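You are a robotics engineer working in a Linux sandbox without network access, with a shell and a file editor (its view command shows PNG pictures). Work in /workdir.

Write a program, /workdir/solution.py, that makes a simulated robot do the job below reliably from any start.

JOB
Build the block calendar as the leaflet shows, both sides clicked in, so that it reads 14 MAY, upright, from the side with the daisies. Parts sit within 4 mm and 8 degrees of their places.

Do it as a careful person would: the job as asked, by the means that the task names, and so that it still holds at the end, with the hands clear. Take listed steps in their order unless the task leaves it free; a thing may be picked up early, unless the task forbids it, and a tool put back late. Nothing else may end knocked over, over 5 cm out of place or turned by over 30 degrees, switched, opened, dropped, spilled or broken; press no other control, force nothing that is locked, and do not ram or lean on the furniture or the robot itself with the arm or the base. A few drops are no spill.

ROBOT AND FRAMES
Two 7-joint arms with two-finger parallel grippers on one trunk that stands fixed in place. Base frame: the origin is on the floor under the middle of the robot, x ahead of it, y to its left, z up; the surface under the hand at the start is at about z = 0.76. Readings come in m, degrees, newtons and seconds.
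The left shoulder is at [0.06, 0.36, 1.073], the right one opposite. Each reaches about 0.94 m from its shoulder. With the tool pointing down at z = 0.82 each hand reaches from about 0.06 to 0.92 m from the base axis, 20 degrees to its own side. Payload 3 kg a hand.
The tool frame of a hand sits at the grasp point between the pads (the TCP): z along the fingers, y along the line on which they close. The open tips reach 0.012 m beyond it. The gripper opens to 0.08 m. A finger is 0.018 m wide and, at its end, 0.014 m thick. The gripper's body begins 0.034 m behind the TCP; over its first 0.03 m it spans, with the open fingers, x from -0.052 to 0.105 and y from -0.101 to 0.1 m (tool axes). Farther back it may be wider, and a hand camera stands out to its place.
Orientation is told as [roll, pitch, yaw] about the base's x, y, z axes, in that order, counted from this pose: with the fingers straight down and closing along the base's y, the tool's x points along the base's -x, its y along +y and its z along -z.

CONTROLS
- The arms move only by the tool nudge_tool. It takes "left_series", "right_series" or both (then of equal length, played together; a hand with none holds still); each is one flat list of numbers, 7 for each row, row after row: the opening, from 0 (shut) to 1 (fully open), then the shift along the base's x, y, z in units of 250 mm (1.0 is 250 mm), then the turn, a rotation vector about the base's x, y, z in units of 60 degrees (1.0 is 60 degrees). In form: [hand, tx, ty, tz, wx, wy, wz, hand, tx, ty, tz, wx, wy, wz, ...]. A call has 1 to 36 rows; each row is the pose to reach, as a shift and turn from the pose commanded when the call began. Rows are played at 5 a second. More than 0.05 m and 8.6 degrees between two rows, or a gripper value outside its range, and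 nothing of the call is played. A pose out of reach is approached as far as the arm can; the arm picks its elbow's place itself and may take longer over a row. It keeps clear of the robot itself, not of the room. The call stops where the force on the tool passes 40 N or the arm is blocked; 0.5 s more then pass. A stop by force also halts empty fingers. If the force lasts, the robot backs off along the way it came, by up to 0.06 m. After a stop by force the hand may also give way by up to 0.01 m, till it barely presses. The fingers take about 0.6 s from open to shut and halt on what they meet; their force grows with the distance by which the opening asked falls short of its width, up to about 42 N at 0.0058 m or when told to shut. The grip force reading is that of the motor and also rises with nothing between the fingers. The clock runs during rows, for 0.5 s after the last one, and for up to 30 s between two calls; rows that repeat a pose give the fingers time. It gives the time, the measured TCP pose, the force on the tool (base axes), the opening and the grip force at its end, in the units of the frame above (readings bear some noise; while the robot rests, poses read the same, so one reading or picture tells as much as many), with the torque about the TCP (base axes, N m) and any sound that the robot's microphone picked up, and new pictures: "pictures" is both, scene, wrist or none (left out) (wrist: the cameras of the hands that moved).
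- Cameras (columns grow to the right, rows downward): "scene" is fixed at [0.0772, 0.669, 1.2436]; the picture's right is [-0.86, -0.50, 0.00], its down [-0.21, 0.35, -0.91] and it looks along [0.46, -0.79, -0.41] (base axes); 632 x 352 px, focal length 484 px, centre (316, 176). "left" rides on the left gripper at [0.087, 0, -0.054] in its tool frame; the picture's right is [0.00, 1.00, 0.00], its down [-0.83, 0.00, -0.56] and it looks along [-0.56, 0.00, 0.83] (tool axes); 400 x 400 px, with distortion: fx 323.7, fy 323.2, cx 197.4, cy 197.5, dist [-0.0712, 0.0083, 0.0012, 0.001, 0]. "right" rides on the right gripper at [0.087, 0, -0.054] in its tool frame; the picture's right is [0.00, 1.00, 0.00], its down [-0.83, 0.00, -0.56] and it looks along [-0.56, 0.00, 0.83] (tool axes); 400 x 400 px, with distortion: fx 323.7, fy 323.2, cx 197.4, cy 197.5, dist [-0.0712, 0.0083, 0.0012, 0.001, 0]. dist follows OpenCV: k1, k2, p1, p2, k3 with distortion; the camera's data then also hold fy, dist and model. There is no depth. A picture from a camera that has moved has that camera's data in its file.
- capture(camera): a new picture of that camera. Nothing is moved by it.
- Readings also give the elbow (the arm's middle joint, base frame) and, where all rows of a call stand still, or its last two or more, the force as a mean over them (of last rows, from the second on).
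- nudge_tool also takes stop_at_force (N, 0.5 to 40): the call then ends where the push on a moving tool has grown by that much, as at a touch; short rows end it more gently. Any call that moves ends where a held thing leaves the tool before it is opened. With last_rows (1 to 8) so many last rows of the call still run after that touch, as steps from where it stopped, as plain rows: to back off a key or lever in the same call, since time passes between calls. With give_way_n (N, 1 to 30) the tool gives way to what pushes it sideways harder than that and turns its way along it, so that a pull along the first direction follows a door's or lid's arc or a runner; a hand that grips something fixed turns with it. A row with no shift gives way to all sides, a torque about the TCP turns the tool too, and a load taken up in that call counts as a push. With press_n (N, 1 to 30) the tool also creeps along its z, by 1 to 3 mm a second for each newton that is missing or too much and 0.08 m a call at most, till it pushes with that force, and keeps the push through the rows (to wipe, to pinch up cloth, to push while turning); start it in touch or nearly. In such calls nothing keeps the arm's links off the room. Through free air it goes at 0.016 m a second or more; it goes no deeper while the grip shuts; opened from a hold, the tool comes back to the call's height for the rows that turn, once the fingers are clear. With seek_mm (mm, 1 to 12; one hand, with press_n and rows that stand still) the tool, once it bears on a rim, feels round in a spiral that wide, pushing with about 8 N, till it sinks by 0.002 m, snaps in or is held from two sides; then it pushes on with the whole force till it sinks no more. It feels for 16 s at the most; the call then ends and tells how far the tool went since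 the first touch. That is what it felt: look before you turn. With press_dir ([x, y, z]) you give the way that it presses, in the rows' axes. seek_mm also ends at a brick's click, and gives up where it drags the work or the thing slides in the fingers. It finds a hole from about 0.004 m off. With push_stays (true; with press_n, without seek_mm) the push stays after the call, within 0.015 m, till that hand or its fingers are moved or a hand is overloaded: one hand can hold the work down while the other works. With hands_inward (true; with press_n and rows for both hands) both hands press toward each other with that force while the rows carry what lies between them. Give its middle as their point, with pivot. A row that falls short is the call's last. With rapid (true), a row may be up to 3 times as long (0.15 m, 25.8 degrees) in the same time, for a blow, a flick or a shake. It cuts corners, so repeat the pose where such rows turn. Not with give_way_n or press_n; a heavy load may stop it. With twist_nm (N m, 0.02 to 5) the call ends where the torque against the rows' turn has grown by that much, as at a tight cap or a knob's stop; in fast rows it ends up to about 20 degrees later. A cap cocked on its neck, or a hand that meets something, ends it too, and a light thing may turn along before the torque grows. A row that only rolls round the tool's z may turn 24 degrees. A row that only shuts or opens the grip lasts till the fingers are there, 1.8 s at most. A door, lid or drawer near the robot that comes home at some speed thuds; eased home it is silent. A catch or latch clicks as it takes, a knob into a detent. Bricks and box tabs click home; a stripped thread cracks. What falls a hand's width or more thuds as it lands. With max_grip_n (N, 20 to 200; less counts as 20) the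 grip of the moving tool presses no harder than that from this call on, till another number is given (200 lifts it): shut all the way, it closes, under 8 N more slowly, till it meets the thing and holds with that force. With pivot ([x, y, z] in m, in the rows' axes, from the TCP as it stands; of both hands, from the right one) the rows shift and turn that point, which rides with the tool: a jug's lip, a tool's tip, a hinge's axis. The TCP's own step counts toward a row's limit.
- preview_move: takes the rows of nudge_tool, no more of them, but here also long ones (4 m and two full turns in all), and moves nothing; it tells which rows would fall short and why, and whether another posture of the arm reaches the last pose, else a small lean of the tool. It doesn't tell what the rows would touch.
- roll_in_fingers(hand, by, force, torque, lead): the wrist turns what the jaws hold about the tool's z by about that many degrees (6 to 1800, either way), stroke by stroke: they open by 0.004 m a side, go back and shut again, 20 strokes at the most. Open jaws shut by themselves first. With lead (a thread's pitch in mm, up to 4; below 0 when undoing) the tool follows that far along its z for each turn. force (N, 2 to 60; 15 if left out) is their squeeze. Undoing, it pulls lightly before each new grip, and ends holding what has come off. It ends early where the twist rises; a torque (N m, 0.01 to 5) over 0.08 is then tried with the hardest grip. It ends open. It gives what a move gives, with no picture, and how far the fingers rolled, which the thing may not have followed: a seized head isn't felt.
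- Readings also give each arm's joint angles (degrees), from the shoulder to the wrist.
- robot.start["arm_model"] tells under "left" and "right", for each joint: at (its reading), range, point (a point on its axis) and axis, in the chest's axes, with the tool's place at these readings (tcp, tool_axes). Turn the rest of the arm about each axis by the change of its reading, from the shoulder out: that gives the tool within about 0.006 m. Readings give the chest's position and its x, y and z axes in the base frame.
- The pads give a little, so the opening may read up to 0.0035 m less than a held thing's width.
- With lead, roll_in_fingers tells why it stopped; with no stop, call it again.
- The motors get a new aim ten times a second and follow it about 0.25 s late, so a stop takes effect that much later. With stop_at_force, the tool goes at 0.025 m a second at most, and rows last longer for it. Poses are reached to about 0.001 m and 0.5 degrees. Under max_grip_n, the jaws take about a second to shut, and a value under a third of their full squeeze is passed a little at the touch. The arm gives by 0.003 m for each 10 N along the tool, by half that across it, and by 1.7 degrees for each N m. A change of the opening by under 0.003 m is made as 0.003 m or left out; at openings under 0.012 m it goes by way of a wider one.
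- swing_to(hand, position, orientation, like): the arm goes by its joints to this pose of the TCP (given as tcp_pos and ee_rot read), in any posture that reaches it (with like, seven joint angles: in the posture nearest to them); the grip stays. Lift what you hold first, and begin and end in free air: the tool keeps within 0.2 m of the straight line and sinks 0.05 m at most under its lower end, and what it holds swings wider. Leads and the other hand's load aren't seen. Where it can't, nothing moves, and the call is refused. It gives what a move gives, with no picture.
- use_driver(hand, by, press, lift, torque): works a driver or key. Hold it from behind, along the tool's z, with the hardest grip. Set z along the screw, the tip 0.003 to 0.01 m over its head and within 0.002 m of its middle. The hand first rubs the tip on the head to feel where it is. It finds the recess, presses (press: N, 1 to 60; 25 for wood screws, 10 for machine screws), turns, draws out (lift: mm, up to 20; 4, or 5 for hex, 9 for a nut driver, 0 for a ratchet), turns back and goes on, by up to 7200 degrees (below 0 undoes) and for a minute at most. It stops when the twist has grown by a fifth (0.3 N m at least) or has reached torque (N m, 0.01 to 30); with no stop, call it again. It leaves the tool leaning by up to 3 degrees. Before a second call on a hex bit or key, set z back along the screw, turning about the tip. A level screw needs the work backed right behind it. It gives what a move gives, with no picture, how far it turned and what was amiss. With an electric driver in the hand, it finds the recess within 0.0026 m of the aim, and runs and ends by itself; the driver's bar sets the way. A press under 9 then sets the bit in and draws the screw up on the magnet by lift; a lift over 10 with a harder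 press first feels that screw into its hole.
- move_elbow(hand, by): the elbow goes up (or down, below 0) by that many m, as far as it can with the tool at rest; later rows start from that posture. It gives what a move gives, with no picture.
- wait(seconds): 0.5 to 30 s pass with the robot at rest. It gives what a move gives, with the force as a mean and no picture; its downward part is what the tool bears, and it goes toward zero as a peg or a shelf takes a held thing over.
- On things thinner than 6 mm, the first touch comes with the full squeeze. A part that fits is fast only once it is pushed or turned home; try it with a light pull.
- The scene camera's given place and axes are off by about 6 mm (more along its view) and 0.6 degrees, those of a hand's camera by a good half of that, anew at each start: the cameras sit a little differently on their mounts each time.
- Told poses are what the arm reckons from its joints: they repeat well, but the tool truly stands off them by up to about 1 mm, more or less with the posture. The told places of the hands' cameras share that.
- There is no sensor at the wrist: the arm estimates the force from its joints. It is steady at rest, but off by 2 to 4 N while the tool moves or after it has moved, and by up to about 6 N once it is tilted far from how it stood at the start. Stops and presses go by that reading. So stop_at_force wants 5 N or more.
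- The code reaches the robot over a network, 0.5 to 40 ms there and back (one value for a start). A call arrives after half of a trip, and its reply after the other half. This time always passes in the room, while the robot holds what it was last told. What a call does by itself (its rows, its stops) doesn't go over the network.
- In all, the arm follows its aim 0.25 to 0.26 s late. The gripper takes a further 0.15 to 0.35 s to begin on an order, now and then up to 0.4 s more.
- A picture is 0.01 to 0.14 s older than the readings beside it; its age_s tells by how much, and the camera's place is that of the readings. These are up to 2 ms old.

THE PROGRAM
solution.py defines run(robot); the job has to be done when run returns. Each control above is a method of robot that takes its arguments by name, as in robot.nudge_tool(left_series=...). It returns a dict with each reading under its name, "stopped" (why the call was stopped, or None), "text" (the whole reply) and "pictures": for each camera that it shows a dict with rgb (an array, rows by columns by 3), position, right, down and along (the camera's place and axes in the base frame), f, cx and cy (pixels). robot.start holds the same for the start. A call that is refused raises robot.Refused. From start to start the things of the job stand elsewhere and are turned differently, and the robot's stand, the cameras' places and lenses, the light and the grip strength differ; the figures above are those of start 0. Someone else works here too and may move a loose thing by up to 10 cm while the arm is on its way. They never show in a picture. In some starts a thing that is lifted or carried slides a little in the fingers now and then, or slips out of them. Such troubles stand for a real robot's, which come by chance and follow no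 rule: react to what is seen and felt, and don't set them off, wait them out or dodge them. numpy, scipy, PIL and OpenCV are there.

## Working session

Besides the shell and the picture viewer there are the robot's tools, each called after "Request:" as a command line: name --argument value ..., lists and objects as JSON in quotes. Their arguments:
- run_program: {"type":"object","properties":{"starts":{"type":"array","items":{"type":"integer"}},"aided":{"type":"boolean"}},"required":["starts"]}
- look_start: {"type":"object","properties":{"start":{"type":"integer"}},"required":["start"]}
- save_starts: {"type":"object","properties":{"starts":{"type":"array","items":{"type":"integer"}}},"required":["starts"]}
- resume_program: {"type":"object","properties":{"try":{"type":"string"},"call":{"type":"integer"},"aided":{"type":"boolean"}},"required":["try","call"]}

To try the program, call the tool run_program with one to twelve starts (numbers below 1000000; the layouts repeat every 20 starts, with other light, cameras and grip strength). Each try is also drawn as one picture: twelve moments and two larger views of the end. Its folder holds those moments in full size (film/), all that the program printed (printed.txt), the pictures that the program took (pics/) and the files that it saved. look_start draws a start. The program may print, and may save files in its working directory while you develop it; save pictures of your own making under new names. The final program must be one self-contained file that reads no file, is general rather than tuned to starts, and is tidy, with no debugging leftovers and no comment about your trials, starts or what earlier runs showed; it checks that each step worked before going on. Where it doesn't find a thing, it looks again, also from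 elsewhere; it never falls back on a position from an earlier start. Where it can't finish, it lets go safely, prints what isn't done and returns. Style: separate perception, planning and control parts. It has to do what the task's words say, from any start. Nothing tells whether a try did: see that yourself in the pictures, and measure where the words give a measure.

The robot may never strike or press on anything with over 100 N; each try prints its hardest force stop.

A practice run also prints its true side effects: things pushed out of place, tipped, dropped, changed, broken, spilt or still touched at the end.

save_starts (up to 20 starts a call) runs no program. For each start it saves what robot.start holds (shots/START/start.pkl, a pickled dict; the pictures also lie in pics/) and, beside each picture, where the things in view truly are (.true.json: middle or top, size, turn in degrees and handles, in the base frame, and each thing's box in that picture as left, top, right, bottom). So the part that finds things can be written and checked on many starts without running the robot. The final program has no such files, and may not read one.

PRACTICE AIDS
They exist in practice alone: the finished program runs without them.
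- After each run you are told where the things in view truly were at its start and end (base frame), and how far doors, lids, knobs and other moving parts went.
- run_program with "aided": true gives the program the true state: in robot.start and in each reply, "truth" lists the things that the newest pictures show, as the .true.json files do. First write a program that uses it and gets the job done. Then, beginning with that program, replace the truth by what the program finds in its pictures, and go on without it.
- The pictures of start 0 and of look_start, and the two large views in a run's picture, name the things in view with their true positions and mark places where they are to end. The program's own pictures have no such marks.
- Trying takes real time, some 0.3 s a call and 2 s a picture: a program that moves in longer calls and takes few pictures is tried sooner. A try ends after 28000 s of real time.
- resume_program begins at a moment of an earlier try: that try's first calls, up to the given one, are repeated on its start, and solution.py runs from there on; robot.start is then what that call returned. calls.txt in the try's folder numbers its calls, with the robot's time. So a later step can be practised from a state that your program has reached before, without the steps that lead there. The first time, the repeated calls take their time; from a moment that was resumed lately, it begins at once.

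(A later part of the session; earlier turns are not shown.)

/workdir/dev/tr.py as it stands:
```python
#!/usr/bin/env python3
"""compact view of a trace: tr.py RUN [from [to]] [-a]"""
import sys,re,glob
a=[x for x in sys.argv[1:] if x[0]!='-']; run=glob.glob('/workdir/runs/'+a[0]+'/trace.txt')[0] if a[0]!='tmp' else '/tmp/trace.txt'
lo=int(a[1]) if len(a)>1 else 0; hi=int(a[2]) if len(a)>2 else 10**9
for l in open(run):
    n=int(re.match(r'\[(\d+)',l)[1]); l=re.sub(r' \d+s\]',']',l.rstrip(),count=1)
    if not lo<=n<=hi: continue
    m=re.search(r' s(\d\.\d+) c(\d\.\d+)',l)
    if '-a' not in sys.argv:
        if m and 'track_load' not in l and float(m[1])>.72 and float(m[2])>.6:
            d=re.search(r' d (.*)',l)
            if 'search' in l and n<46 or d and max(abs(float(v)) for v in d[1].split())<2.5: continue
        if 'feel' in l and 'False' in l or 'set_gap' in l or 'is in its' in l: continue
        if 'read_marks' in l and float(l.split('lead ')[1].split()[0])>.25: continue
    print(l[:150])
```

Request:
run_program --starts '[60,61,62,65,67,68,69,71,73,74,76,78]' --aided true

```text
start 60: the program ran to its end; ended at 625 s after 306 calls; force stops 0; side effects: none; picture: runs/041_start60/film.png
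truly, at the start (base frame, m): green month bar middle [0.471, -0.348, 0.772], turned -19.0 degrees; orange month bar middle [0.647, -0.184, 0.772], turned -85.0 degrees; yellow month bar middle [0.639, 0.007, 0.772], turned -84.0 degrees; pink date cube middle [0.485, 0.022, 0.785], turned 163.0 degrees; blue date cube middle [0.589, 0.283, 0.783], turned 50.0 degrees; calendar roof middle [0.462, -0.202, 0.771], turned 108.0 degrees; calendar side middle [0.615, 0.183, 0.809], turned -90.0 degrees; calendar side middle [0.615, 0.137, 0.809], turned -90.0 degrees; box lid middle [0.77, -0.41, 0.857], turned -90.0 degrees; calendar leaflet middle [0.776, -0.041, 0.893], turned -90.0 degrees; gift box middle [0.77, -0.41, 0.808], turned -90.0 degrees; lemon print bag clip lever middle [0.778, 0.382, 0.781], turned to -0.0 degrees (shut 0.0, open 20.0); lemon print bag clip middle [0.78, 0.383, 0.775], turned -69.0 degrees; grey floral bag clip lever middle [0.77, 0.418, 0.781], turned to -0.0 degrees (shut 0.0, open 20.0); blue card offcut middle [0.81, -0.27, 0.76], turned -28.0 degrees; grey floral bag clip middle [0.772, 0.42, 0.775], turned -55.0 degrees
truly, at the end (base frame, m): yellow month bar middle [0.577, -0.033, 0.788], turned -89.0 degrees; pink date cube middle [0.59, -0.014, 0.813], turned -89.0 degrees; blue date cube middle [0.589, -0.053, 0.813], turned -89.0 degrees; calendar roof middle [0.589, -0.033, 0.842], turned 91.0 degrees; calendar side middle [0.588, 0.009, 0.811], turned -89.0 degrees; calendar side middle [0.59, -0.076, 0.811], turned -89.0 degrees; box lid middle [0.77, -0.41, 0.857], turned -90.0 degrees; gift box middle [0.77, -0.41, 0.808], turned -90.0 degrees
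truly, parts that move: lemon print bag clip lever turns from 0 (shut) to 20 (open) degrees: -0 at the start, -0 to -0 on the way, -0 at the end; grey floral bag clip lever turns from 0 (shut) to 20 (open) degrees: -0 at the start, -0 to -0 on the way, -0 at the end; embosser lever turns from -22 (shut) to 2 (open) degrees: -22 at the start, -22 to -22 on the way, -22 at the end; top right drawer cabinet drawer slides from 0 (shut) to 315 (open) mm: 0 at the start, 0 to 0 on the way, 0 at the end; second right drawer cabinet drawer slides from 0 (shut) to 315 (open) mm: 0 at the start, 0 to 0 on the way, 0 at the end; crystal pen top turns from 0 (shut) to 180 (open) degrees: -0 at the start, -0 to -0 on the way, -0 at the end; correction tape supply reel turns from 0 (shut) to 360 (open) degrees: -0 at the start, -0 to -0 on the way, -0 at the end; correction tape takeup reel turns from 0 (shut) to 360 (open) degrees: -0 at the start, -0 to -0 on the way, -0 at the end
[305] The calendar is built and reads 14 MAY.

start 61: the program ran to its end; ended at 570 s after 284 calls; force stops 0; side effects: none; picture: runs/041_start61/film.png
truly, at the start (base frame, m): green month bar middle [0.644, -0.269, 0.772], turned 106.0 degrees; orange month bar middle [0.774, -0.223, 0.772], turned 69.0 degrees; yellow month bar middle [0.721, -0.116, 0.772], turned -140.0 degrees; pink date cube middle [0.7, 0.287, 0.785], turned -34.0 degrees; blue date cube middle [0.728, 0.118, 0.785], turned 49.0 degrees; calendar roof middle [0.625, 0.014, 0.771], turned -75.0 degrees; calendar side middle [0.765, 0.233, 0.809], turned -90.0 degrees; calendar side middle [0.765, 0.187, 0.809], turned -90.0 degrees; teal work board middle [0.695, 0.01, 0.77], turned -90.0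 degrees; calendar plinth middle [0.727, 0.01, 0.78], turned -90.0 degrees
truly, at the end (base frame, m): green month bar middle [0.754, 0.005, 0.788], turned 90.0 degrees; orange month bar middle [0.741, 0.005, 0.788], turned 90.0 degrees; yellow month bar middle [0.729, 0.005, 0.788], turned -90.0 degrees; pink date cube middle [0.742, 0.025, 0.813], turned -90.0 degrees; blue date cube middle [0.742, -0.014, 0.813], turned -90.0 degrees; calendar roof middle [0.741, 0.006, 0.842], turned -90.0 degrees; calendar side middle [0.74, 0.049, 0.811], turned -90.0 degrees; calendar side middle [0.741, -0.037, 0.811], turned -90.0 degrees
truly, parts that move: lemon print bag clip lever turns from 0 (shut) to 20 (open) degrees: -0 at the start, -0 to -0 on the way, -0 at the end; top right drawer cabinet drawer slides from 0 (shut) to 315 (open) mm: 0 at the start, 0 to 0 on the way, 0 at the end; embosser lever turns from -22 (shut) to 2 (open) degrees: -22 at the start, -22 to -22 on the way, -22 at the end; second right drawer cabinet drawer slides from 0 (shut) to 315 (open) mm: 0 at the start, 0 to 0 on the way, 0 at the end; label maker print key slides from 0 (shut) to 2 (open) mm: -0 at the start, -0 to -0 on the way, -0 at the end; third right drawer cabinet drawer slides from 0 (shut) to 315 (open) mm: 0 at the start, 0 to 0 on the way, 0 at the end; biscuit clip lever turns from 0 (shut) to 16 (open) degrees: -0 at the start, -0 to -0 on the way, -0 at the end
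[283] The calendar is built and reads 14 MAY.

start 62: the program ran to its end; ended at 428 s after 202 calls; force stops 0; side effects: cal side0 is still touched; picture: runs/041_start62/film.png
truly, at the start (base frame, m): green month bar middle [0.749, -0.284, 0.772], turned 83.0 degrees; orange month bar middle [0.573, -0.041, 0.772], turned -29.0 degrees; yellow month bar middle [0.572, -0.196, 0.772], turned 115.0 degrees; pink date cube middle [0.632, -0.149, 0.785], turned 95.0 degrees; blue date cube middle [0.596, 0.227, 0.785], turned -105.0 degrees; calendar roof middle [0.581, -0.336, 0.771], turned -2.0 degrees; calendar side middle [0.715, 0.183, 0.809], turned -90.0 degrees; calendar side middle [0.715, 0.137, 0.809], turned -90.0 degrees; teal work board middle [0.645, -0.04, 0.77], turned -90.0 degrees; calendar plinth middle [0.677, -0.04, 0.78], turned -90.0 degrees; long marker cap middle [0.871, 0.282, 0.775], turned 83.0 degrees; calendar leaflet middle [0.876, -0.041, 0.893], turned -90.0 degrees
truly, at the end (base frame, m): green month bar middle [0.75, -0.283, 0.772], turned 83.0 degrees; orange month bar middle [0.574, -0.04, 0.772], turned -29.0 degrees; yellow month bar middle [0.573, -0.195, 0.772], turned 115.0 degrees; pink date cube middle [0.633, -0.148, 0.785], turned 95.0 degrees; blue date cube middle [0.597, 0.228, 0.785], turned -105.0 degrees; calendar roof middle [0.582, -0.335, 0.771], turned -2.0 degrees; calendar side middle [0.692, 0.124, 0.965], turned -89.0 degrees; calendar side middle [0.675, -0.073, 0.811], turned -91.0 degrees; calendar plinth middle [0.668, -0.03, 0.78], turned -91.0 degrees; teal work board middle [0.646, -0.039, 0.77], turned -90.0 degrees; calendar leaflet middle [0.876, -0.041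, 0.893], turned -90.0 degrees; lilac crystal pen middle [0.905, 0.298, 0.774], turned 85.0 degrees; white pencil middle [0.925, 0.287, 0.774], turned 83.0 degrees; black twin marker middle [0.936, 0.274, 0.775], turned 83.0 degrees; beaded pen middle [0.955, 0.258, 0.775], turned 85.0 degrees; flower sticky note pad middle [0.984, 0.212, 0.772], turned -90.0 degrees
truly, parts that move: lemon print bag clip lever turns from 0 (shut) to 20 (open) degrees: -0 at the start, -0 to -0 on the way, -0 at the end; top right drawer cabinet drawer slides from 0 (shut) to 315 (open) mm: 0 at the start, 0 to 0 on the way, 0 at the end; grey floral bag clip lever turns from 0 (shut) to 20 (open) degrees: -0 at the start, -0 to -0 on the way, -0 at the end; embosser lever turns from -22 (shut) to 2 (open) degrees: -22 at the start, -22 to -22 on the way, -22 at the end
[196] Not finished, as the right hand didn't get where it was going. Not in place: left side, green bar, orange bar, yellow bar, pink cube, blue cube, roof.
[198] Clearing the hands again: the right hand didn't get where it was going.
[200] Clearing the hands again: the right hand didn't get where it was going.
[202] Clearing the hands again: the right hand didn't get where it was going.

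start 65: the program ran to its end; ended at 505 s after 255 calls; force stops 0; side effects: none; picture: runs/041_start65/film.png
truly, at the start (base frame, m): green month bar middle [0.683, -0.141, 0.772], turned 38.0 degrees; orange month bar middle [0.615, -0.052, 0.772], turned -32.0 degrees; yellow month bar middle [0.695, -0.055, 0.772], turned 60.0 degrees; pink date cube middle [0.647, 0.417, 0.785], turned -12.0 degrees; blue date cube middle [0.659, 0.284, 0.785], turned -15.0 degrees; calendar roof middle [0.59, 0.075, 0.771], turned -88.0 degrees; calendar side middle [0.765, 0.333, 0.809], turned -90.0 degrees; calendar side middle [0.765, 0.287, 0.809], turned -90.0 degrees; teal work board middle [0.695, 0.11, 0.77], turned -90.0 degrees; calendar plinth middle [0.727, 0.11, 0.78], turned -90.0 degrees
truly, at the end (base frame, m): yellow month bar middle [0.731, 0.113, 0.788], turned -92.0 degrees; pink date cube middle [0.746, 0.132, 0.813], turned -92.0 degrees; blue date cube middle [0.744, 0.093, 0.813], turned -92.0 degrees; calendar roof middle [0.744, 0.112, 0.842], turned -92.0 degrees; calendar side middle [0.745, 0.155, 0.811], turned -92.0 degrees; calendar side middle [0.742, 0.07, 0.811], turned -92.0 degrees
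truly, parts that move: lemon print bag clip lever turns from 0 (shut) to 20 (open) degrees: -0 at the start, -0 to -0 on the way, -0 at the end; top right drawer cabinet drawer slides from 0 (shut) to 315 (open) mm: 0 at the start, 0 to 0 on the way, 0 at the end; embosser lever turns from -22 (shut) to 2 (open) degrees: -22 at the start, -22 to -22 on the way, -22 at the end; second right drawer cabinet drawer slides from 0 (shut) to 315 (open) mm: 0 at the start, 0 to 0 on the way, 0 at the end; grey floral bag clip lever turns from 0 (shut) to 20 (open) degrees: -0 at the start, -0 to -0 on the way, -0 at the end
[254] The calendar is built and reads 14 MAY.

start 67: the program ran to its end; ended at 566 s after 287 calls; force stops 0; side effects: none; picture: runs/041_start67/film.png
truly, at the start (base frame, m): green month bar middle [0.634, 0.042, 0.772], turned -47.0 degrees; orange month bar middle [0.766, -0.2, 0.772], turned -177.0 degrees; yellow month bar middle [0.661, -0.303, 0.772], turned 75.0 degrees; pink date cube middle [0.637, 0.12, 0.785], turned 136.0 degrees; blue date cube middle [0.681, 0.243, 0.785], turned -177.0 degrees; calendar roof middle [0.641, -0.18, 0.771], turned 59.0 degrees; calendar side middle [0.765, 0.183, 0.809], turned -90.0 degrees; calendar side middle [0.765, 0.137, 0.809], turned -90.0 degrees; calendar plinth middle [0.727, -0.04, 0.78], turned -90.0 degrees; teal work board middle [0.695, -0.04, 0.77], turned -90.0 degrees; box lid middle [0.92, -0.41, 0.857], turned -90.0 degrees; long marker cap middle [0.921, 0.282, 0.775], turned 83.0 degrees
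truly, at the end (base frame, m): yellow month bar middle [0.724, -0.04, 0.788], turned -89.0 degrees; pink date cube middle [0.735, -0.02, 0.813], turned -89.0 degrees; blue date cube middle [0.735, -0.059, 0.813], turned -89.0 degrees; calendar roof middle [0.735, -0.039, 0.842], turned 91.0 degrees; calendar side middle [0.735, 0.004, 0.811], turned -89.0 degrees; calendar side middle [0.736, -0.082, 0.811], turned -89.0 degrees
truly, parts that move: lemon print bag clip lever turns from 0 (shut) to 20 (open) degrees: -0 at the start, -0 to -0 on the way, -0 at the end; top right drawer cabinet drawer slides from 0 (shut) to 315 (open) mm: 0 at the start, 0 to 0 on the way, 0 at the end; grey floral bag clip lever turns from 0 (shut) to 20 (open) degrees: -0 at the start, -0 to -0 on the way, -0 at the end; embosser lever turns from -22 (shut) to 2 (open) degrees: -22 at the start, -22 to -22 on the way, -22 at the end; second right drawer cabinet drawer slides from 0 (shut) to 315 (open) mm: 0 at the start, 0 to 0 on the way, 0 at the end; third right drawer cabinet drawer slides from 0 (shut) to 315 (open) mm: 0 at the start, 0 to 0 on the way, 0 at the end; biscuit clip lever turns from 0 (shut) to 16 (open) degrees: -0 at the start, -0 to -0 on the way, -0 at the end
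[286] The calendar is built and reads 14 MAY.

start 68: the program ran to its end; ended at 623 s after 311 calls; force stops 0; side effects: none; picture: runs/041_start68/film.png
truly, at the start (base frame, m): green month bar middle [0.652, -0.359, 0.772], turned 111.0 degrees; orange month bar middle [0.788, -0.332, 0.772], turned 110.0 degrees; yellow month bar middle [0.724, -0.333, 0.772], turned -56.0 degrees; pink date cube middle [0.801, -0.221, 0.785], turned 139.0 degrees; blue date cube middle [0.742, 0.212, 0.785], turned 90.0 degrees; calendar roof middle [0.672, -0.105, 0.771], turned 97.0 degrees; calendar side middle [0.815, 0.133, 0.809], turned -90.0 degrees; calendar side middle [0.815, 0.087, 0.809], turned -90.0 degrees
truly, at the end (base frame, m): pink date cube middle [0.783, -0.078, 0.813], turned -89.0 degrees; blue date cube middle [0.784, -0.117, 0.813], turned -89.0 degrees; calendar roof middle [0.784, -0.098, 0.842], turned 91.0 degrees; calendar side middle [0.784, -0.055, 0.811], turned -89.0 degrees; calendar side middle [0.786, -0.14, 0.811], turned -89.0 degrees
truly, parts that move: lemon print bag clip lever turns from 0 (shut) to 20 (open) degrees: -0 at the start, -0 to -0 on the way, -0 at the end; label maker print key slides from 0 (shut) to 2 (open) mm: -0 at the start, -0 to -0 on the way, -0 at the end; top right drawer cabinet drawer slides from 0 (shut) to 315 (open) mm: 0 at the start, 0 to 0 on the way, 0 at the end; grey floral bag clip lever turns from 0 (shut) to 20 (open) degrees: -0 at the start, -0 to -0 on the way, -0 at the end; second right drawer cabinet drawer slides from 0 (shut) to 315 (open) mm: 0 at the start, 0 to 0 on the way, 0 at the end; biscuit clip lever turns from 0 (shut) to 16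 (open) degrees: -0 at the start, -0 to -0 on the way, -0 at the end; embosser lever turns from -22 (shut) to 2 (open) degrees: -22 at the start, -22 to -22 on the way, -22 at the end
[310] The calendar is built and reads 14 MAY.

start 69: the program ran to its end; ended at 566 s after 285 calls; force stops 0; side effects: none; picture: runs/041_start69/film.png
truly, at the start (base frame, m): green month bar middle [0.702, -0.273, 0.772], turned -150.0 degrees; orange month bar middle [0.744, -0.129, 0.772], turned 80.0 degrees; yellow month bar middle [0.613, -0.211, 0.772], turned -72.0 degrees; pink date cube middle [0.589, -0.098, 0.785], turned -3.0 degrees; blue date cube middle [0.7, 0.259, 0.785], turned 96.0 degrees; calendar roof middle [0.674, -0.174, 0.771], turned 89.0 degrees; calendar side middle [0.715, 0.183, 0.809], turned -90.0 degrees; calendar side middle [0.715, 0.137, 0.809], turned -90.0 degrees; long marker cap middle [0.871, 0.282, 0.775], turned 83.0 degrees; teal work board middle [0.645, -0.04, 0.77], turned -90.0 degrees; calendar plinth middle [0.677, -0.04, 0.78], turned -90.0 degrees; lemon print bag clip lever middle [0.877, 0.382, 0.781], turned to -0.0 degrees (shut 0.0, open 20.0); lilac crystal pen middle [0.905, 0.298, 0.774], turned 85.0 degrees; box lid middle [0.87, -0.41, 0.857], turned -90.0 degrees; lemon print bag clip middle [0.88, 0.383, 0.775], turned -69.0 degrees; white pencil middle [0.925, 0.287, 0.774], turned 83.0 degrees
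truly, at the end (base frame, m): green month bar middle [0.703, -0.048, 0.788], turned -88.0 degrees; orange month bar middle [0.69, -0.049, 0.788], turned 92.0 degrees; yellow month bar middle [0.678, -0.049, 0.788], turned -88.0 degrees; pink date cube middle [0.691, -0.029, 0.813], turned -88.0 degrees; blue date cube middle [0.691, -0.067, 0.813], turned -88.0 degrees; calendar roof middle [0.689, -0.049, 0.842], turned 92.0 degrees; calendar side middle [0.688, -0.006, 0.811], turned -88.0 degrees; calendar side middle [0.692, -0.091, 0.811], turned -88.0 degrees
truly, parts that move: lemon print bag clip lever turns from 0 (shut) to 20 (open) degrees: -0 at the start, -0 to -0 on the way, -0 at the end; top right drawer cabinet drawer slides from 0 (shut) to 315 (open) mm: 0 at the start, 0 to 0 on the way, 0 at the end; second right drawer cabinet drawer slides from 0 (shut) to 315 (open) mm: 0 at the start, 0 to 0 on the way, 0 at the end; embosser lever turns from -22 (shut) to 2 (open) degrees: -22 at the start, -22 to -22 on the way, -22 at the end
[284] The calendar is built and reads 14 MAY.

start 71: the program ran to its end; ended at 578 s after 289 calls; force stops 0; side effects: none; picture: runs/041_start71/film.png
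truly, at the start (base frame, m): green month bar middle [0.489, -0.289, 0.772], turned 38.0 degrees; orange month bar middle [0.595, -0.246, 0.772], turned -105.0 degrees; yellow month bar middle [0.555, -0.178, 0.772], turned -168.0 degrees; pink date cube middle [0.544, 0.237, 0.785], turned 60.0 degrees; blue date cube middle [0.466, 0.07, 0.785], turned 126.0 degrees; calendar roof middle [0.47, -0.09, 0.771], turned -90.0 degrees; calendar side middle [0.615, 0.183, 0.809], turned -90.0 degrees; calendar side middle [0.615, 0.137, 0.809], turned -90.0 degrees; long marker cap middle [0.771, 0.282, 0.775], turned 83.0 degrees; lilac crystal pen middle [0.805, 0.298, 0.774], turned 85.0 degrees; white pencil middle [0.825, 0.287, 0.774], turned 83.0 degrees; lemon print bag clip lever middle [0.778, 0.382, 0.781], turned to -0.0 degrees (shut 0.0, open 20.0); black twin marker middle [0.836, 0.274, 0.775], turned 83.0 degrees; teal highlighter middle [0.829, 0.329, 0.776], turned 82.0 degrees; lemon print bag clip middle [0.78, 0.383, 0.775], turned -69.0 degrees; giant paper clip middle [0.834, 0.31, 0.771], turned -90.0 degrees
truly, at the end (base frame, m): yellow month bar middle [0.585, -0.039, 0.788], turned -92.0 degrees; pink date cube middle [0.598, -0.02, 0.813], turned -92.0 degrees; blue date cube middle [0.598, -0.058, 0.813], turned -92.0 degrees; calendar roof middle [0.597, -0.039, 0.842], turned -92.0 degrees; calendar side middle [0.598, 0.004, 0.811], turned -92.0 degrees; calendar side middle [0.596, -0.082, 0.811], turned -92.0 degrees; box lid middle [0.77, -0.41, 0.857], turned -90.0 degrees; gift box middle [0.77, -0.41, 0.808], turned -90.0 degrees
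truly, parts that move: lemon print bag clip lever turns from 0 (shut) to 20 (open) degrees: -0 at the start, -0 to -0 on the way, -0 at the end; top right drawer cabinet drawer slides from 0 (shut) to 315 (open) mm: 0 at the start, 0 to 0 on the way, 0 at the end; biscuit clip lever turns from 0 (shut) to 16 (open) degrees: -0 at the start, -0 to -0 on the way, -0 at the end; second right drawer cabinet drawer slides from 0 (shut) to 315 (open) mm: 0 at the start, 0 to 0 on the way, 0 at the end; third right drawer cabinet drawer slides from 0 (shut) to 315 (open) mm: 0 at the start, 0 to 0 on the way, 0 at the end; embosser lever turns from -22 (shut) to 2 (open) degrees: -22 at the start, -22 to -22 on the way, -22 at the end
[288] The calendar is built and reads 14 MAY.

start 73: the program ran to its end; ended at 499 s after 247 calls; force stops 0; side effects: none; picture: runs/041_start73/film.png
truly, at the start (base frame, m): green month bar middle [0.63, -0.26, 0.772], turned -105.0 degrees; orange month bar middle [0.668, -0.004, 0.772], turned -13.0 degrees; yellow month bar middle [0.779, -0.228, 0.772], turned 21.0 degrees; pink date cube middle [0.633, 0.068, 0.785], turned -89.0 degrees; blue date cube middle [0.733, 0.149, 0.785], turned -89.0 degrees; calendar roof middle [0.67, -0.09, 0.771], turned -90.0 degrees; calendar side middle [0.815, 0.183, 0.809], turned -90.0 degrees; calendar side middle [0.815, 0.137, 0.809], turned -90.0 degrees; teal work board middle [0.745, -0.04, 0.77], turned -90.0 degrees
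truly, at the end (base frame, m): blue date cube middle [0.791, -0.06, 0.813], turned -90.0 degrees; calendar roof middle [0.792, -0.041, 0.842], turned -91.0 degrees; calendar side middle [0.791, -0.084, 0.811], turned -90.0 degrees
truly, parts that move: lemon print bag clip lever turns from 0 (shut) to 20 (open) degrees: -0 at the start, -0 to -0 on the way, -0 at the end; top right drawer cabinet drawer slides from 0 (shut) to 315 (open) mm: 0 at the start, 0 to 0 on the way, 0 at the end; biscuit clip lever turns from 0 (shut) to 16 (open) degrees: -0 at the start, -0 to -0 on the way, -0 at the end; second right drawer cabinet drawer slides from 0 (shut) to 315 (open) mm: 0 at the start, 0 to 0 on the way, 0 at the end; embosser lever turns from -22 (shut) to 2 (open) degrees: -22 at the start, -22 to -22 on the way, -22 at the end
[246] The calendar is built and reads 14 MAY.

start 74: the program ran to its end; ended at 513 s after 251 calls; force stops 0; side effects: none; picture: runs/041_start74/film.png
truly, at the start (base frame, m): green month bar middle [0.615, -0.264, 0.772], turned 175.0 degrees; orange month bar middle [0.608, -0.145, 0.772], turned 32.0 degrees; yellow month bar middle [0.505, -0.277, 0.772], turned -140.0 degrees; pink date cube middle [0.461, 0.279, 0.785], turned 161.0 degrees; blue date cube middle [0.582, 0.12, 0.785], turned 81.0 degrees; calendar roof middle [0.478, -0.079, 0.771], turned 68.0 degrees; calendar side middle [0.615, 0.233, 0.809], turned -90.0 degrees; calendar side middle [0.615, 0.187, 0.809], turned -90.0 degrees; box lid middle [0.77, -0.36, 0.857], turned -90.0 degrees; calendar leaflet middle [0.776, 0.009, 0.893], turned -90.0 degrees; long marker cap middle [0.771, 0.332, 0.775], turned 83.0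 degrees; calendar plinth middle [0.577, 0.01, 0.78], turned -90.0 degrees; gift box middle [0.77, -0.36, 0.808], turned -90.0 degrees; teal work board middle [0.545, 0.01, 0.77], turned -90.0 degrees; white pencil middle [0.825, 0.337, 0.774], turned 83.0 degrees; lilac crystal pen middle [0.805, 0.348, 0.774], turned 85.0 degrees
truly, at the end (base frame, m): yellow month bar middle [0.58, 0.003, 0.788], turned -88.0 degrees; pink date cube middle [0.591, 0.022, 0.813], turned -88.0 degrees; blue date cube middle [0.594, -0.016, 0.813], turned -88.0 degrees; calendar roof middle [0.592, 0.002, 0.842], turned 92.0 degrees; calendar side middle [0.59, 0.045, 0.811], turned -88.0 degrees; calendar side middle [0.594, -0.04, 0.811], turned -88.0 degrees; box lid middle [0.77, -0.36, 0.857], turned -90.0 degrees
truly, parts that move: lemon print bag clip lever turns from 0 (shut) to 20 (open) degrees: -0 at the start, -0 to -0 on the way, -0 at the end; top right drawer cabinet drawer slides from 0 (shut) to 315 (open) mm: 0 at the start, 0 to 0 on the way, 0 at the end; embosser lever turns from -22 (shut) to 2 (open) degrees: -22 at the start, -22 to -22 on the way, -22 at the end; biscuit clip lever turns from 0 (shut) to 16 (open) degrees: -0 at the start, -0 to -0 on the way, -0 at the end; second right drawer cabinet drawer slides from 0 (shut) to 315 (open) mm: 0 at the start, 0 to 0 on the way, 0 at the end; third right drawer cabinet drawer slides from 0 (shut) to 315 (open) mm: 0 at the start, 0 to 0 on the way, 0 at the end
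[250] The calendar is built and reads 14 MAY.

start 76: the program ran to its end; ended at 503 s after 257 calls; force stops 0; side effects: none; picture: runs/041_start76/film.png
truly, at the start (base frame, m): green month bar middle [0.447, -0.179, 0.772], turned -81.0 degrees; orange month bar middle [0.512, 0.017, 0.772], turned 100.0 degrees; yellow month bar middle [0.579, -0.195, 0.772], turned 135.0 degrees; pink date cube middle [0.557, 0.392, 0.785], turned -43.0 degrees; blue date cube middle [0.585, -0.01, 0.785], turned 130.0 degrees; calendar roof middle [0.47, 0.134, 0.771], turned -127.0 degrees; calendar side middle [0.615, 0.333, 0.809], turned -90.0 degrees; calendar side middle [0.615, 0.287, 0.809], turned -90.0 degrees; box lid middle [0.77, -0.26, 0.857], turned -90.0 degrees; gift box middle [0.77, -0.26, 0.808], turned -90.0 degrees; calendar plinth middle [0.577, 0.11, 0.78], turned -90.0 degrees; calendar leaflet middle [0.776, 0.109, 0.893], turned -90.0 degrees; teal work board middle [0.545, 0.11, 0.77], turned -90.0 degrees; long marker cap middle [0.771, 0.432, 0.775], turned 83.0 degrees; blue card offcut middle [0.81, -0.12, 0.76], turned -28.0 degrees; lilac crystal pen middle [0.805, 0.448, 0.774], turned 85.0 degrees
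truly, at the end (base frame, m): green month bar middle [0.6, 0.104, 0.788], turned -89.0 degrees; orange month bar middle [0.588, 0.103, 0.788], turned 91.0 degrees; yellow month bar middle [0.575, 0.103, 0.788], turned -89.0 degrees; blue date cube middle [0.587, 0.084, 0.813], turned -89.0 degrees; calendar side middle [0.588, 0.061, 0.811], turned -89.0 degrees; grey floral bag clip lever middle [0.77, 0.568, 0.781], turned to -0.0 degrees (shut 0.0, open 20.0); lemon print bag clip lever middle [0.778, 0.532, 0.781], turned to -0.0 degrees (shut 0.0, open 20.0)
truly, parts that move: lemon print bag clip lever turns from 0 (shut) to 20 (open) degrees: -0 at the start, -0 to -0 on the way, -0 at the end; biscuit clip lever turns from 0 (shut) to 16 (open) degrees: -0 at the start, -0 to -0 on the way, -0 at the end; top right drawer cabinet drawer slides from 0 (shut) to 315 (open) mm: 0 at the start, 0 to 0 on the way, 0 at the end; embosser lever turns from -22 (shut) to 2 (open) degrees: -22 at the start, -22 to -22 on the way, -22 at the end; grey floral bag clip lever turns from 0 (shut) to 20 (open) degrees: -0 at the start, -0 to -0 on the way, -0 at the end; second right drawer cabinet drawer slides from 0 (shut) to 315 (open) mm: 0 at the start, 0 to 0 on the way, 0 at the end
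[256] The calendar is built and reads 14 MAY.

start 78: the program ran to its end; ended at 621 s after 308 calls; force stops 0; side effects: none; picture: runs/041_start78/film.png
truly, at the start (base frame, m): green month bar middle [0.602, -0.037, 0.772], turned 31.0 degrees; orange month bar middle [0.759, -0.068, 0.772], turned 94.0 degrees; yellow month bar middle [0.691, -0.169, 0.772], turned 15.0 degrees; pink date cube middle [0.569, 0.329, 0.785], turned 161.0 degrees; blue date cube middle [0.714, -0.034, 0.785], turned -165.0 degrees; calendar roof middle [0.6, 0.196, 0.771], turned -28.0 degrees; calendar side middle [0.715, 0.283, 0.809], turned -90.0 degrees; calendar side middle [0.715, 0.237, 0.809], turned -90.0 degrees; teal work board middle [0.645, 0.06, 0.77], turned -90.0 degrees; calendar plinth middle [0.677, 0.06, 0.78], turned -90.0 degrees; box lid middle [0.87, -0.31, 0.857], turned -90.0 degrees; calendar leaflet middle [0.876, 0.059, 0.893], turned -90.0 degrees; gift box middle [0.87, -0.31, 0.808], turned -90.0 degrees
truly, at the end (base frame, m): yellow month bar middle [0.68, 0.059, 0.788], turned -90.0 degrees; pink date cube middle [0.693, 0.078, 0.813], turned -91.0 degrees; blue date cube middle [0.693, 0.04, 0.813], turned -90.0 degrees; calendar roof middle [0.692, 0.059, 0.842], turned -90.0 degrees; calendar side middle [0.692, 0.102, 0.811], turned -91.0 degrees; calendar side middle [0.692, 0.016, 0.811], turned -90.0 degrees
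truly, parts that move: top right drawer cabinet drawer slides from 0 (shut) to 315 (open) mm: 0 at the start, 0 to 0 on the way, 0 at the end; second right drawer cabinet drawer slides from 0 (shut) to 315 (open) mm: 0 at the start, 0 to 0 on the way, 0 at the end; embosser lever turns from -22 (shut) to 2 (open) degrees: -22 at the start, -22 to -22 on the way, -22 at the end; biscuit clip lever turns from 0 (shut) to 16 (open) degrees: -0 at the start, -0 to -0 on the way, -0 at the end
[307] The calendar is built and reads 14 MAY.
```

```bash
cd /workdir; python3 dev/sum.py '041_*' | cut -c1-400; python3 dev/tr.py 041_start62 72 202 -a | grep -v track_cal | cut -c1-200 | head -60
```

```text
041_start73 247 |  yell 0.4/0 pink 1.9/0 blue 0.8/1 cale 1.0/0 | 
041_start74 251 |  yell 1.2/0 pink 0.7/0 blue 1.8/0 cale 0.3/0 | 
041_start76 257 |  yell 0.4/0 pink 1.5/0 blue 0.7/0 cale 0.1/0 | 
041_start65 255 |  yell 0.4/0 pink 2.4/0 blue 1.8/0 cale 1.2/0 | 
041_start67 287 |  yell 1.0/0 pink 1.0/0 blue 1.6/0 cale 1.0/0 | 134 orange bar slip; 
041_start69 285 |  yell 0.4/0 pink 1.8/0 blue 1.3/0 cale 1.0/0 | 
041_start61 284 |  yell 1.1/0 pink 1.2/0 blue 1.3/0 cale 0.0/0 | 149 orange bar isn't where it was; 
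041_start71 289 |  yell 0.4/0 pink 0.6/0 blue 1.9/0 cale 0.3/0 | 
041_start62 202 |  yell 192.3/-155(old) pink 148.2/-175(old) blue 294.6/-15(old) cale 328.1/88(old) | 79 left side slip; 174 left side doesn't go down into its place; 176 right hand didn't get where it was going x11; 196 Not finished, as right hand didn't get where it was going. Not in place: left side, green bar, orange bar, yellow bar, pink cube, blue cube, roof; 198 Clearing hands again: right 
041_start78 308 |  yell 0.4/0 pink 1.2/-1 blue 1.2/0 cale 0.0/0 | 281 roof slip; 
041_start60 306 |  yell 1.1/0 pink 1.5/0 blue 0.7/0 cale 0.9/0 | 
041_start68 311 |  yell 0.4/0 pink 1.8/0 blue 1.5/0 cale 1.0/0 | 
[74] feel left False z 0.8338 err -0.3 -0.4 0.6 0.0 -0.1 -0.1 F [-0.2, 1.0, 0.9]
[76] set_gap left 8.0 39N q [-14.  46.  34.  95. -33.  49.  34.]
[76] sits left side False off -180.7 32.3 -2.7 0.0 -0.2 0.1
[78] _call left stopped in row 9 (left hand): the held thing left the tool; the commanded pose is now the measured one | 13.4 81.7 -0.9 0.1 0.0 -0.1 q
[79] >> Trying again: the left side slipped out of the fingers.
[82] search orange bar s0.71 c0.49 v1.00 n28 dbt0.17 at [0.674 0.017 0.788]
[82] track left side s0.25 c0.37 v1.00 n16 d -6.6 0.9 -0.1 -0.0 -0.1 -0.7
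[82] search left side s0.71 c0.89 v0.97 n19 dbt0.08 at [0.737 0.091 0.769]
[82] track left side s0.82 c0.89 v0.97 n22 d -1.4 0.7 4.0 6.2 -4.3 1.3
[84] track left side s0.94 c0.93 v1.00 n31 d -0.9 -0.9 3.2 4.8 3.8 2.6
[84] track left side s1.00 c0.91 v1.00 n54 d -0.0 -0.0 0.0 -0.0 -0.0 -0.0
[84] track left side s0.93 c0.91 v1.00 n54 d -0.1 -0.2 0.3 0.2 0.2 0.2
[84] search_tumbled left side s0.93 c0.91 v1.00 n54 dbt0.05 n=2 at [0.735 0.09  0.776] tilt 12 d -0.1 -0.2 0.3 0.2 0.2 0.2
[84] sits left side False off -85.9 51.2 -32.3 32.6 -74.6 25.4
[84] TRANSFER left side left w42 [12.  0.  6.] [0.731 0.092 0.789] yaw -54 tilt 29 -> [0.684 0.016 0.814] yaw 91 tilt 53 True
[86] track left side s0.80 c0.89 v1.00 n32 d 0.7 0.1 0.4 -0.3 0.6 -0.0
[86] search left side s0.39 c0.85 v1.00 n28 dbt0.10 at [0.74  0.082 0.768]
[89] feel left False z 0.7889 err -0.7 0.3 -0.3 -0.1 -0.1 0.1 F [-0.3, -0.7, 0.3]
[91] set_gap left 41.0 37N q [-13.  57.  33.  97. -60.  12.   5.]
[91] sits left side False off -86.0 51.9 -32.0 32.0 -74.7 25.9
[95] track_load left side s0.84 c0.94 v1.00 n30 d(tool) -1.5 0.1 0.4 0.0 -0.3 -0.2
[96] feel left False z 0.8153 err -0.2 0.3 0.1 0.0 0.1 0.2 F [-1.0, 0.2, 0.5]
[103] track left side s0.84 c0.94 v1.00 n16 d -0.6 0.9 0.1 -0.1 0.0 0.0
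[103] search left side s0.84 c0.94 v1.00 n16 dbt0.00 at [0.683 0.005 0.809]
[103] sits left side True off -0.5 -0.0 0.0 0.1 -0.1 -0.2
[103] TRANSFER left side right w8 [ 0.  0. 26.] [0.683 0.006 0.835] yaw 0 tilt 0 -> [0.684 0.005 0.835] yaw 1 tilt 0 True
[106] track left side s0.89 c0.93 v1.00 n21 d 2.1 -1.3 0.1 -0.0 -0.0 0.3
[109] feel right False z 0.8356 err -0.3 -0.3 0.2 -0.0 -0.0 0.1 F [1.4, -0.3, 0.6]
[111] set_gap right 8.0 40N q [  3.  55.  37.  81. -37.  57.  48.]
[111] sits left side True off -0.6 0.9 0.1 0.0 -0.1 0.5
[112] feel right True z 0.8353 err 0.7 0.4 34.9 -0.1 -0.0 0.1 F [-0.1, -0.4, 2.8]
[113] feel right True z 0.8351 err 2.2 1.8 34.8 0.0 -0.6 -0.1 F [0.1, -0.9, 3.6]
[116] track_load left side s0.77 c0.93 v0.92 n34 d(tool) -0.2 1.0 -1.1 0.1 0.0 0.1
[117] feel right True z 0.8424 err -0.0 -0.2 8.9 0.2 0.0 0.2 F [0.4, 0.4, -0.6]
[118] feel right True z 0.8351 err 0.4 0.5 27.7 0.0 -0.1 0.0 F [1.4, 0.6, 0.6]
[119] feel right True z 0.8351 err 0.9 -0.4 35.0 -0.1 -0.1 -0.1 F [0.9, -0.3, 1.5]
[120] feel right True z 0.8348 err 1.9 0.6 34.7 0.1 -0.4 -0.1 F [-0.3, -0.6, 3.7]
[123] track_load left side s0.80 c0.93 v0.89 n35 d(tool) 0.5 0.0 -0.7 -0.0 0.0 -0.0
[124] feel right True z 0.8445 err 0.2 0.6 11.4 0.1 -0.2 0.0 F [1.6, 0.6, 0.3]
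[125] feel right True z 0.8349 err 0.0 -0.2 25.4 -0.1 0.4 0.0 F [0.2, 0.1, 0.5]
[126] feel right True z 0.8349 err 1.0 -0.1 35.0 -0.1 0.1 -0.1 F [-0.1, -0.2, 2.5]
[127] feel right True z 0.8342 err 3.1 1.0 34.3 0.2 -0.7 0.0 F [-0.1, -2.1, 3.5]
[130] track_load left side s0.89 c0.93 v0.93 n35 d(tool) 1.6 -0.0 0.1 0.1 0.0 -0.0
[131] feel right True z 0.8437 err 0.1 0.1 10.6 0.1 -0.2 -0.0 F [0.9, 1.3, -0.4]
[132] feel right True z 0.8345 err -0.2 -0.3 25.8 0.0 0.0 0.0 F [1.4, 0.0, 1.7]
[133] feel right True z 0.8344 err 0.9 1.1 34.9 0.0 -0.3 -0.0 F [2.9, 0.7, 2.8]
[134] feel right True z 0.8342 err 2.5 1.2 34.8 0.0 -0.2 -0.0 F [-0.4, -0.8, 4.7]
[137] track_load left side s0.80 c0.93 v0.90 n35 d(tool) -0.2 -0.0 -0.6 0.0 0.1 0.0
[138] feel right True z 0.8433 err 0.2 0.2 10.8 -0.0 -0.1 -0.1 F [-1.3, 1.2, 0.3]
[139] feel right True z 0.8431 err 0.1 0.1 34.8 -0.1 0.3 -0.0 F [-0.6, 1.3, 0.3]
[141] feel right True z 0.8434 err -0.4 -0.0 10.4 -0.0 -0.2 -0.1 F [0.9, -0.1, 0.1]
[142] feel right True z 0.8431 err 0.9 0.2 34.7 -0.1 0.3 -0.0 F [0.8, 0.0, 0.6]
[144] feel right True z 0.8433 err -1.0 -0.2 10.3 0.1 -0.4 0.4 F [0.0, -0.1, 1.4]
[145] feel right True z 0.8432 err 0.5 0.3 34.9 -0.1 -0.0 -0.0 F [0.6, 0.0, 1.7]
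[147] feel right True z 0.8435 err -0.0 -0.3 10.5 0.5 0.2 -0.1 F [1.5, -0.1, 1.9]
[148] feel right True z 0.8435 err 0.1 0.1 35.0 -0.1 0.1 0.0 F [1.0, -0.5, 2.1]
[150] feel right True z 0.8429 err -0.8 0.2 9.9 -0.1 0.0 -0.1 F [1.4, 0.4, 0.5]
[151] feel right True z 0.8427 err 0.2 0.0 34.8 -0.1 0.1 0.1 F [1.6, -1.4, 0.3]
[152] seek () {} z 0.8364 F [0.9, -0.5, 0.0]  stopped in row 3 (right hand): it sank and bears again, or is held from two sides; the com
[153] feel right True z 0.8363 err 1.4 1.0 34.9 -0.0 -0.1 0.0 F [1.0, -0.8, 2.3]
```

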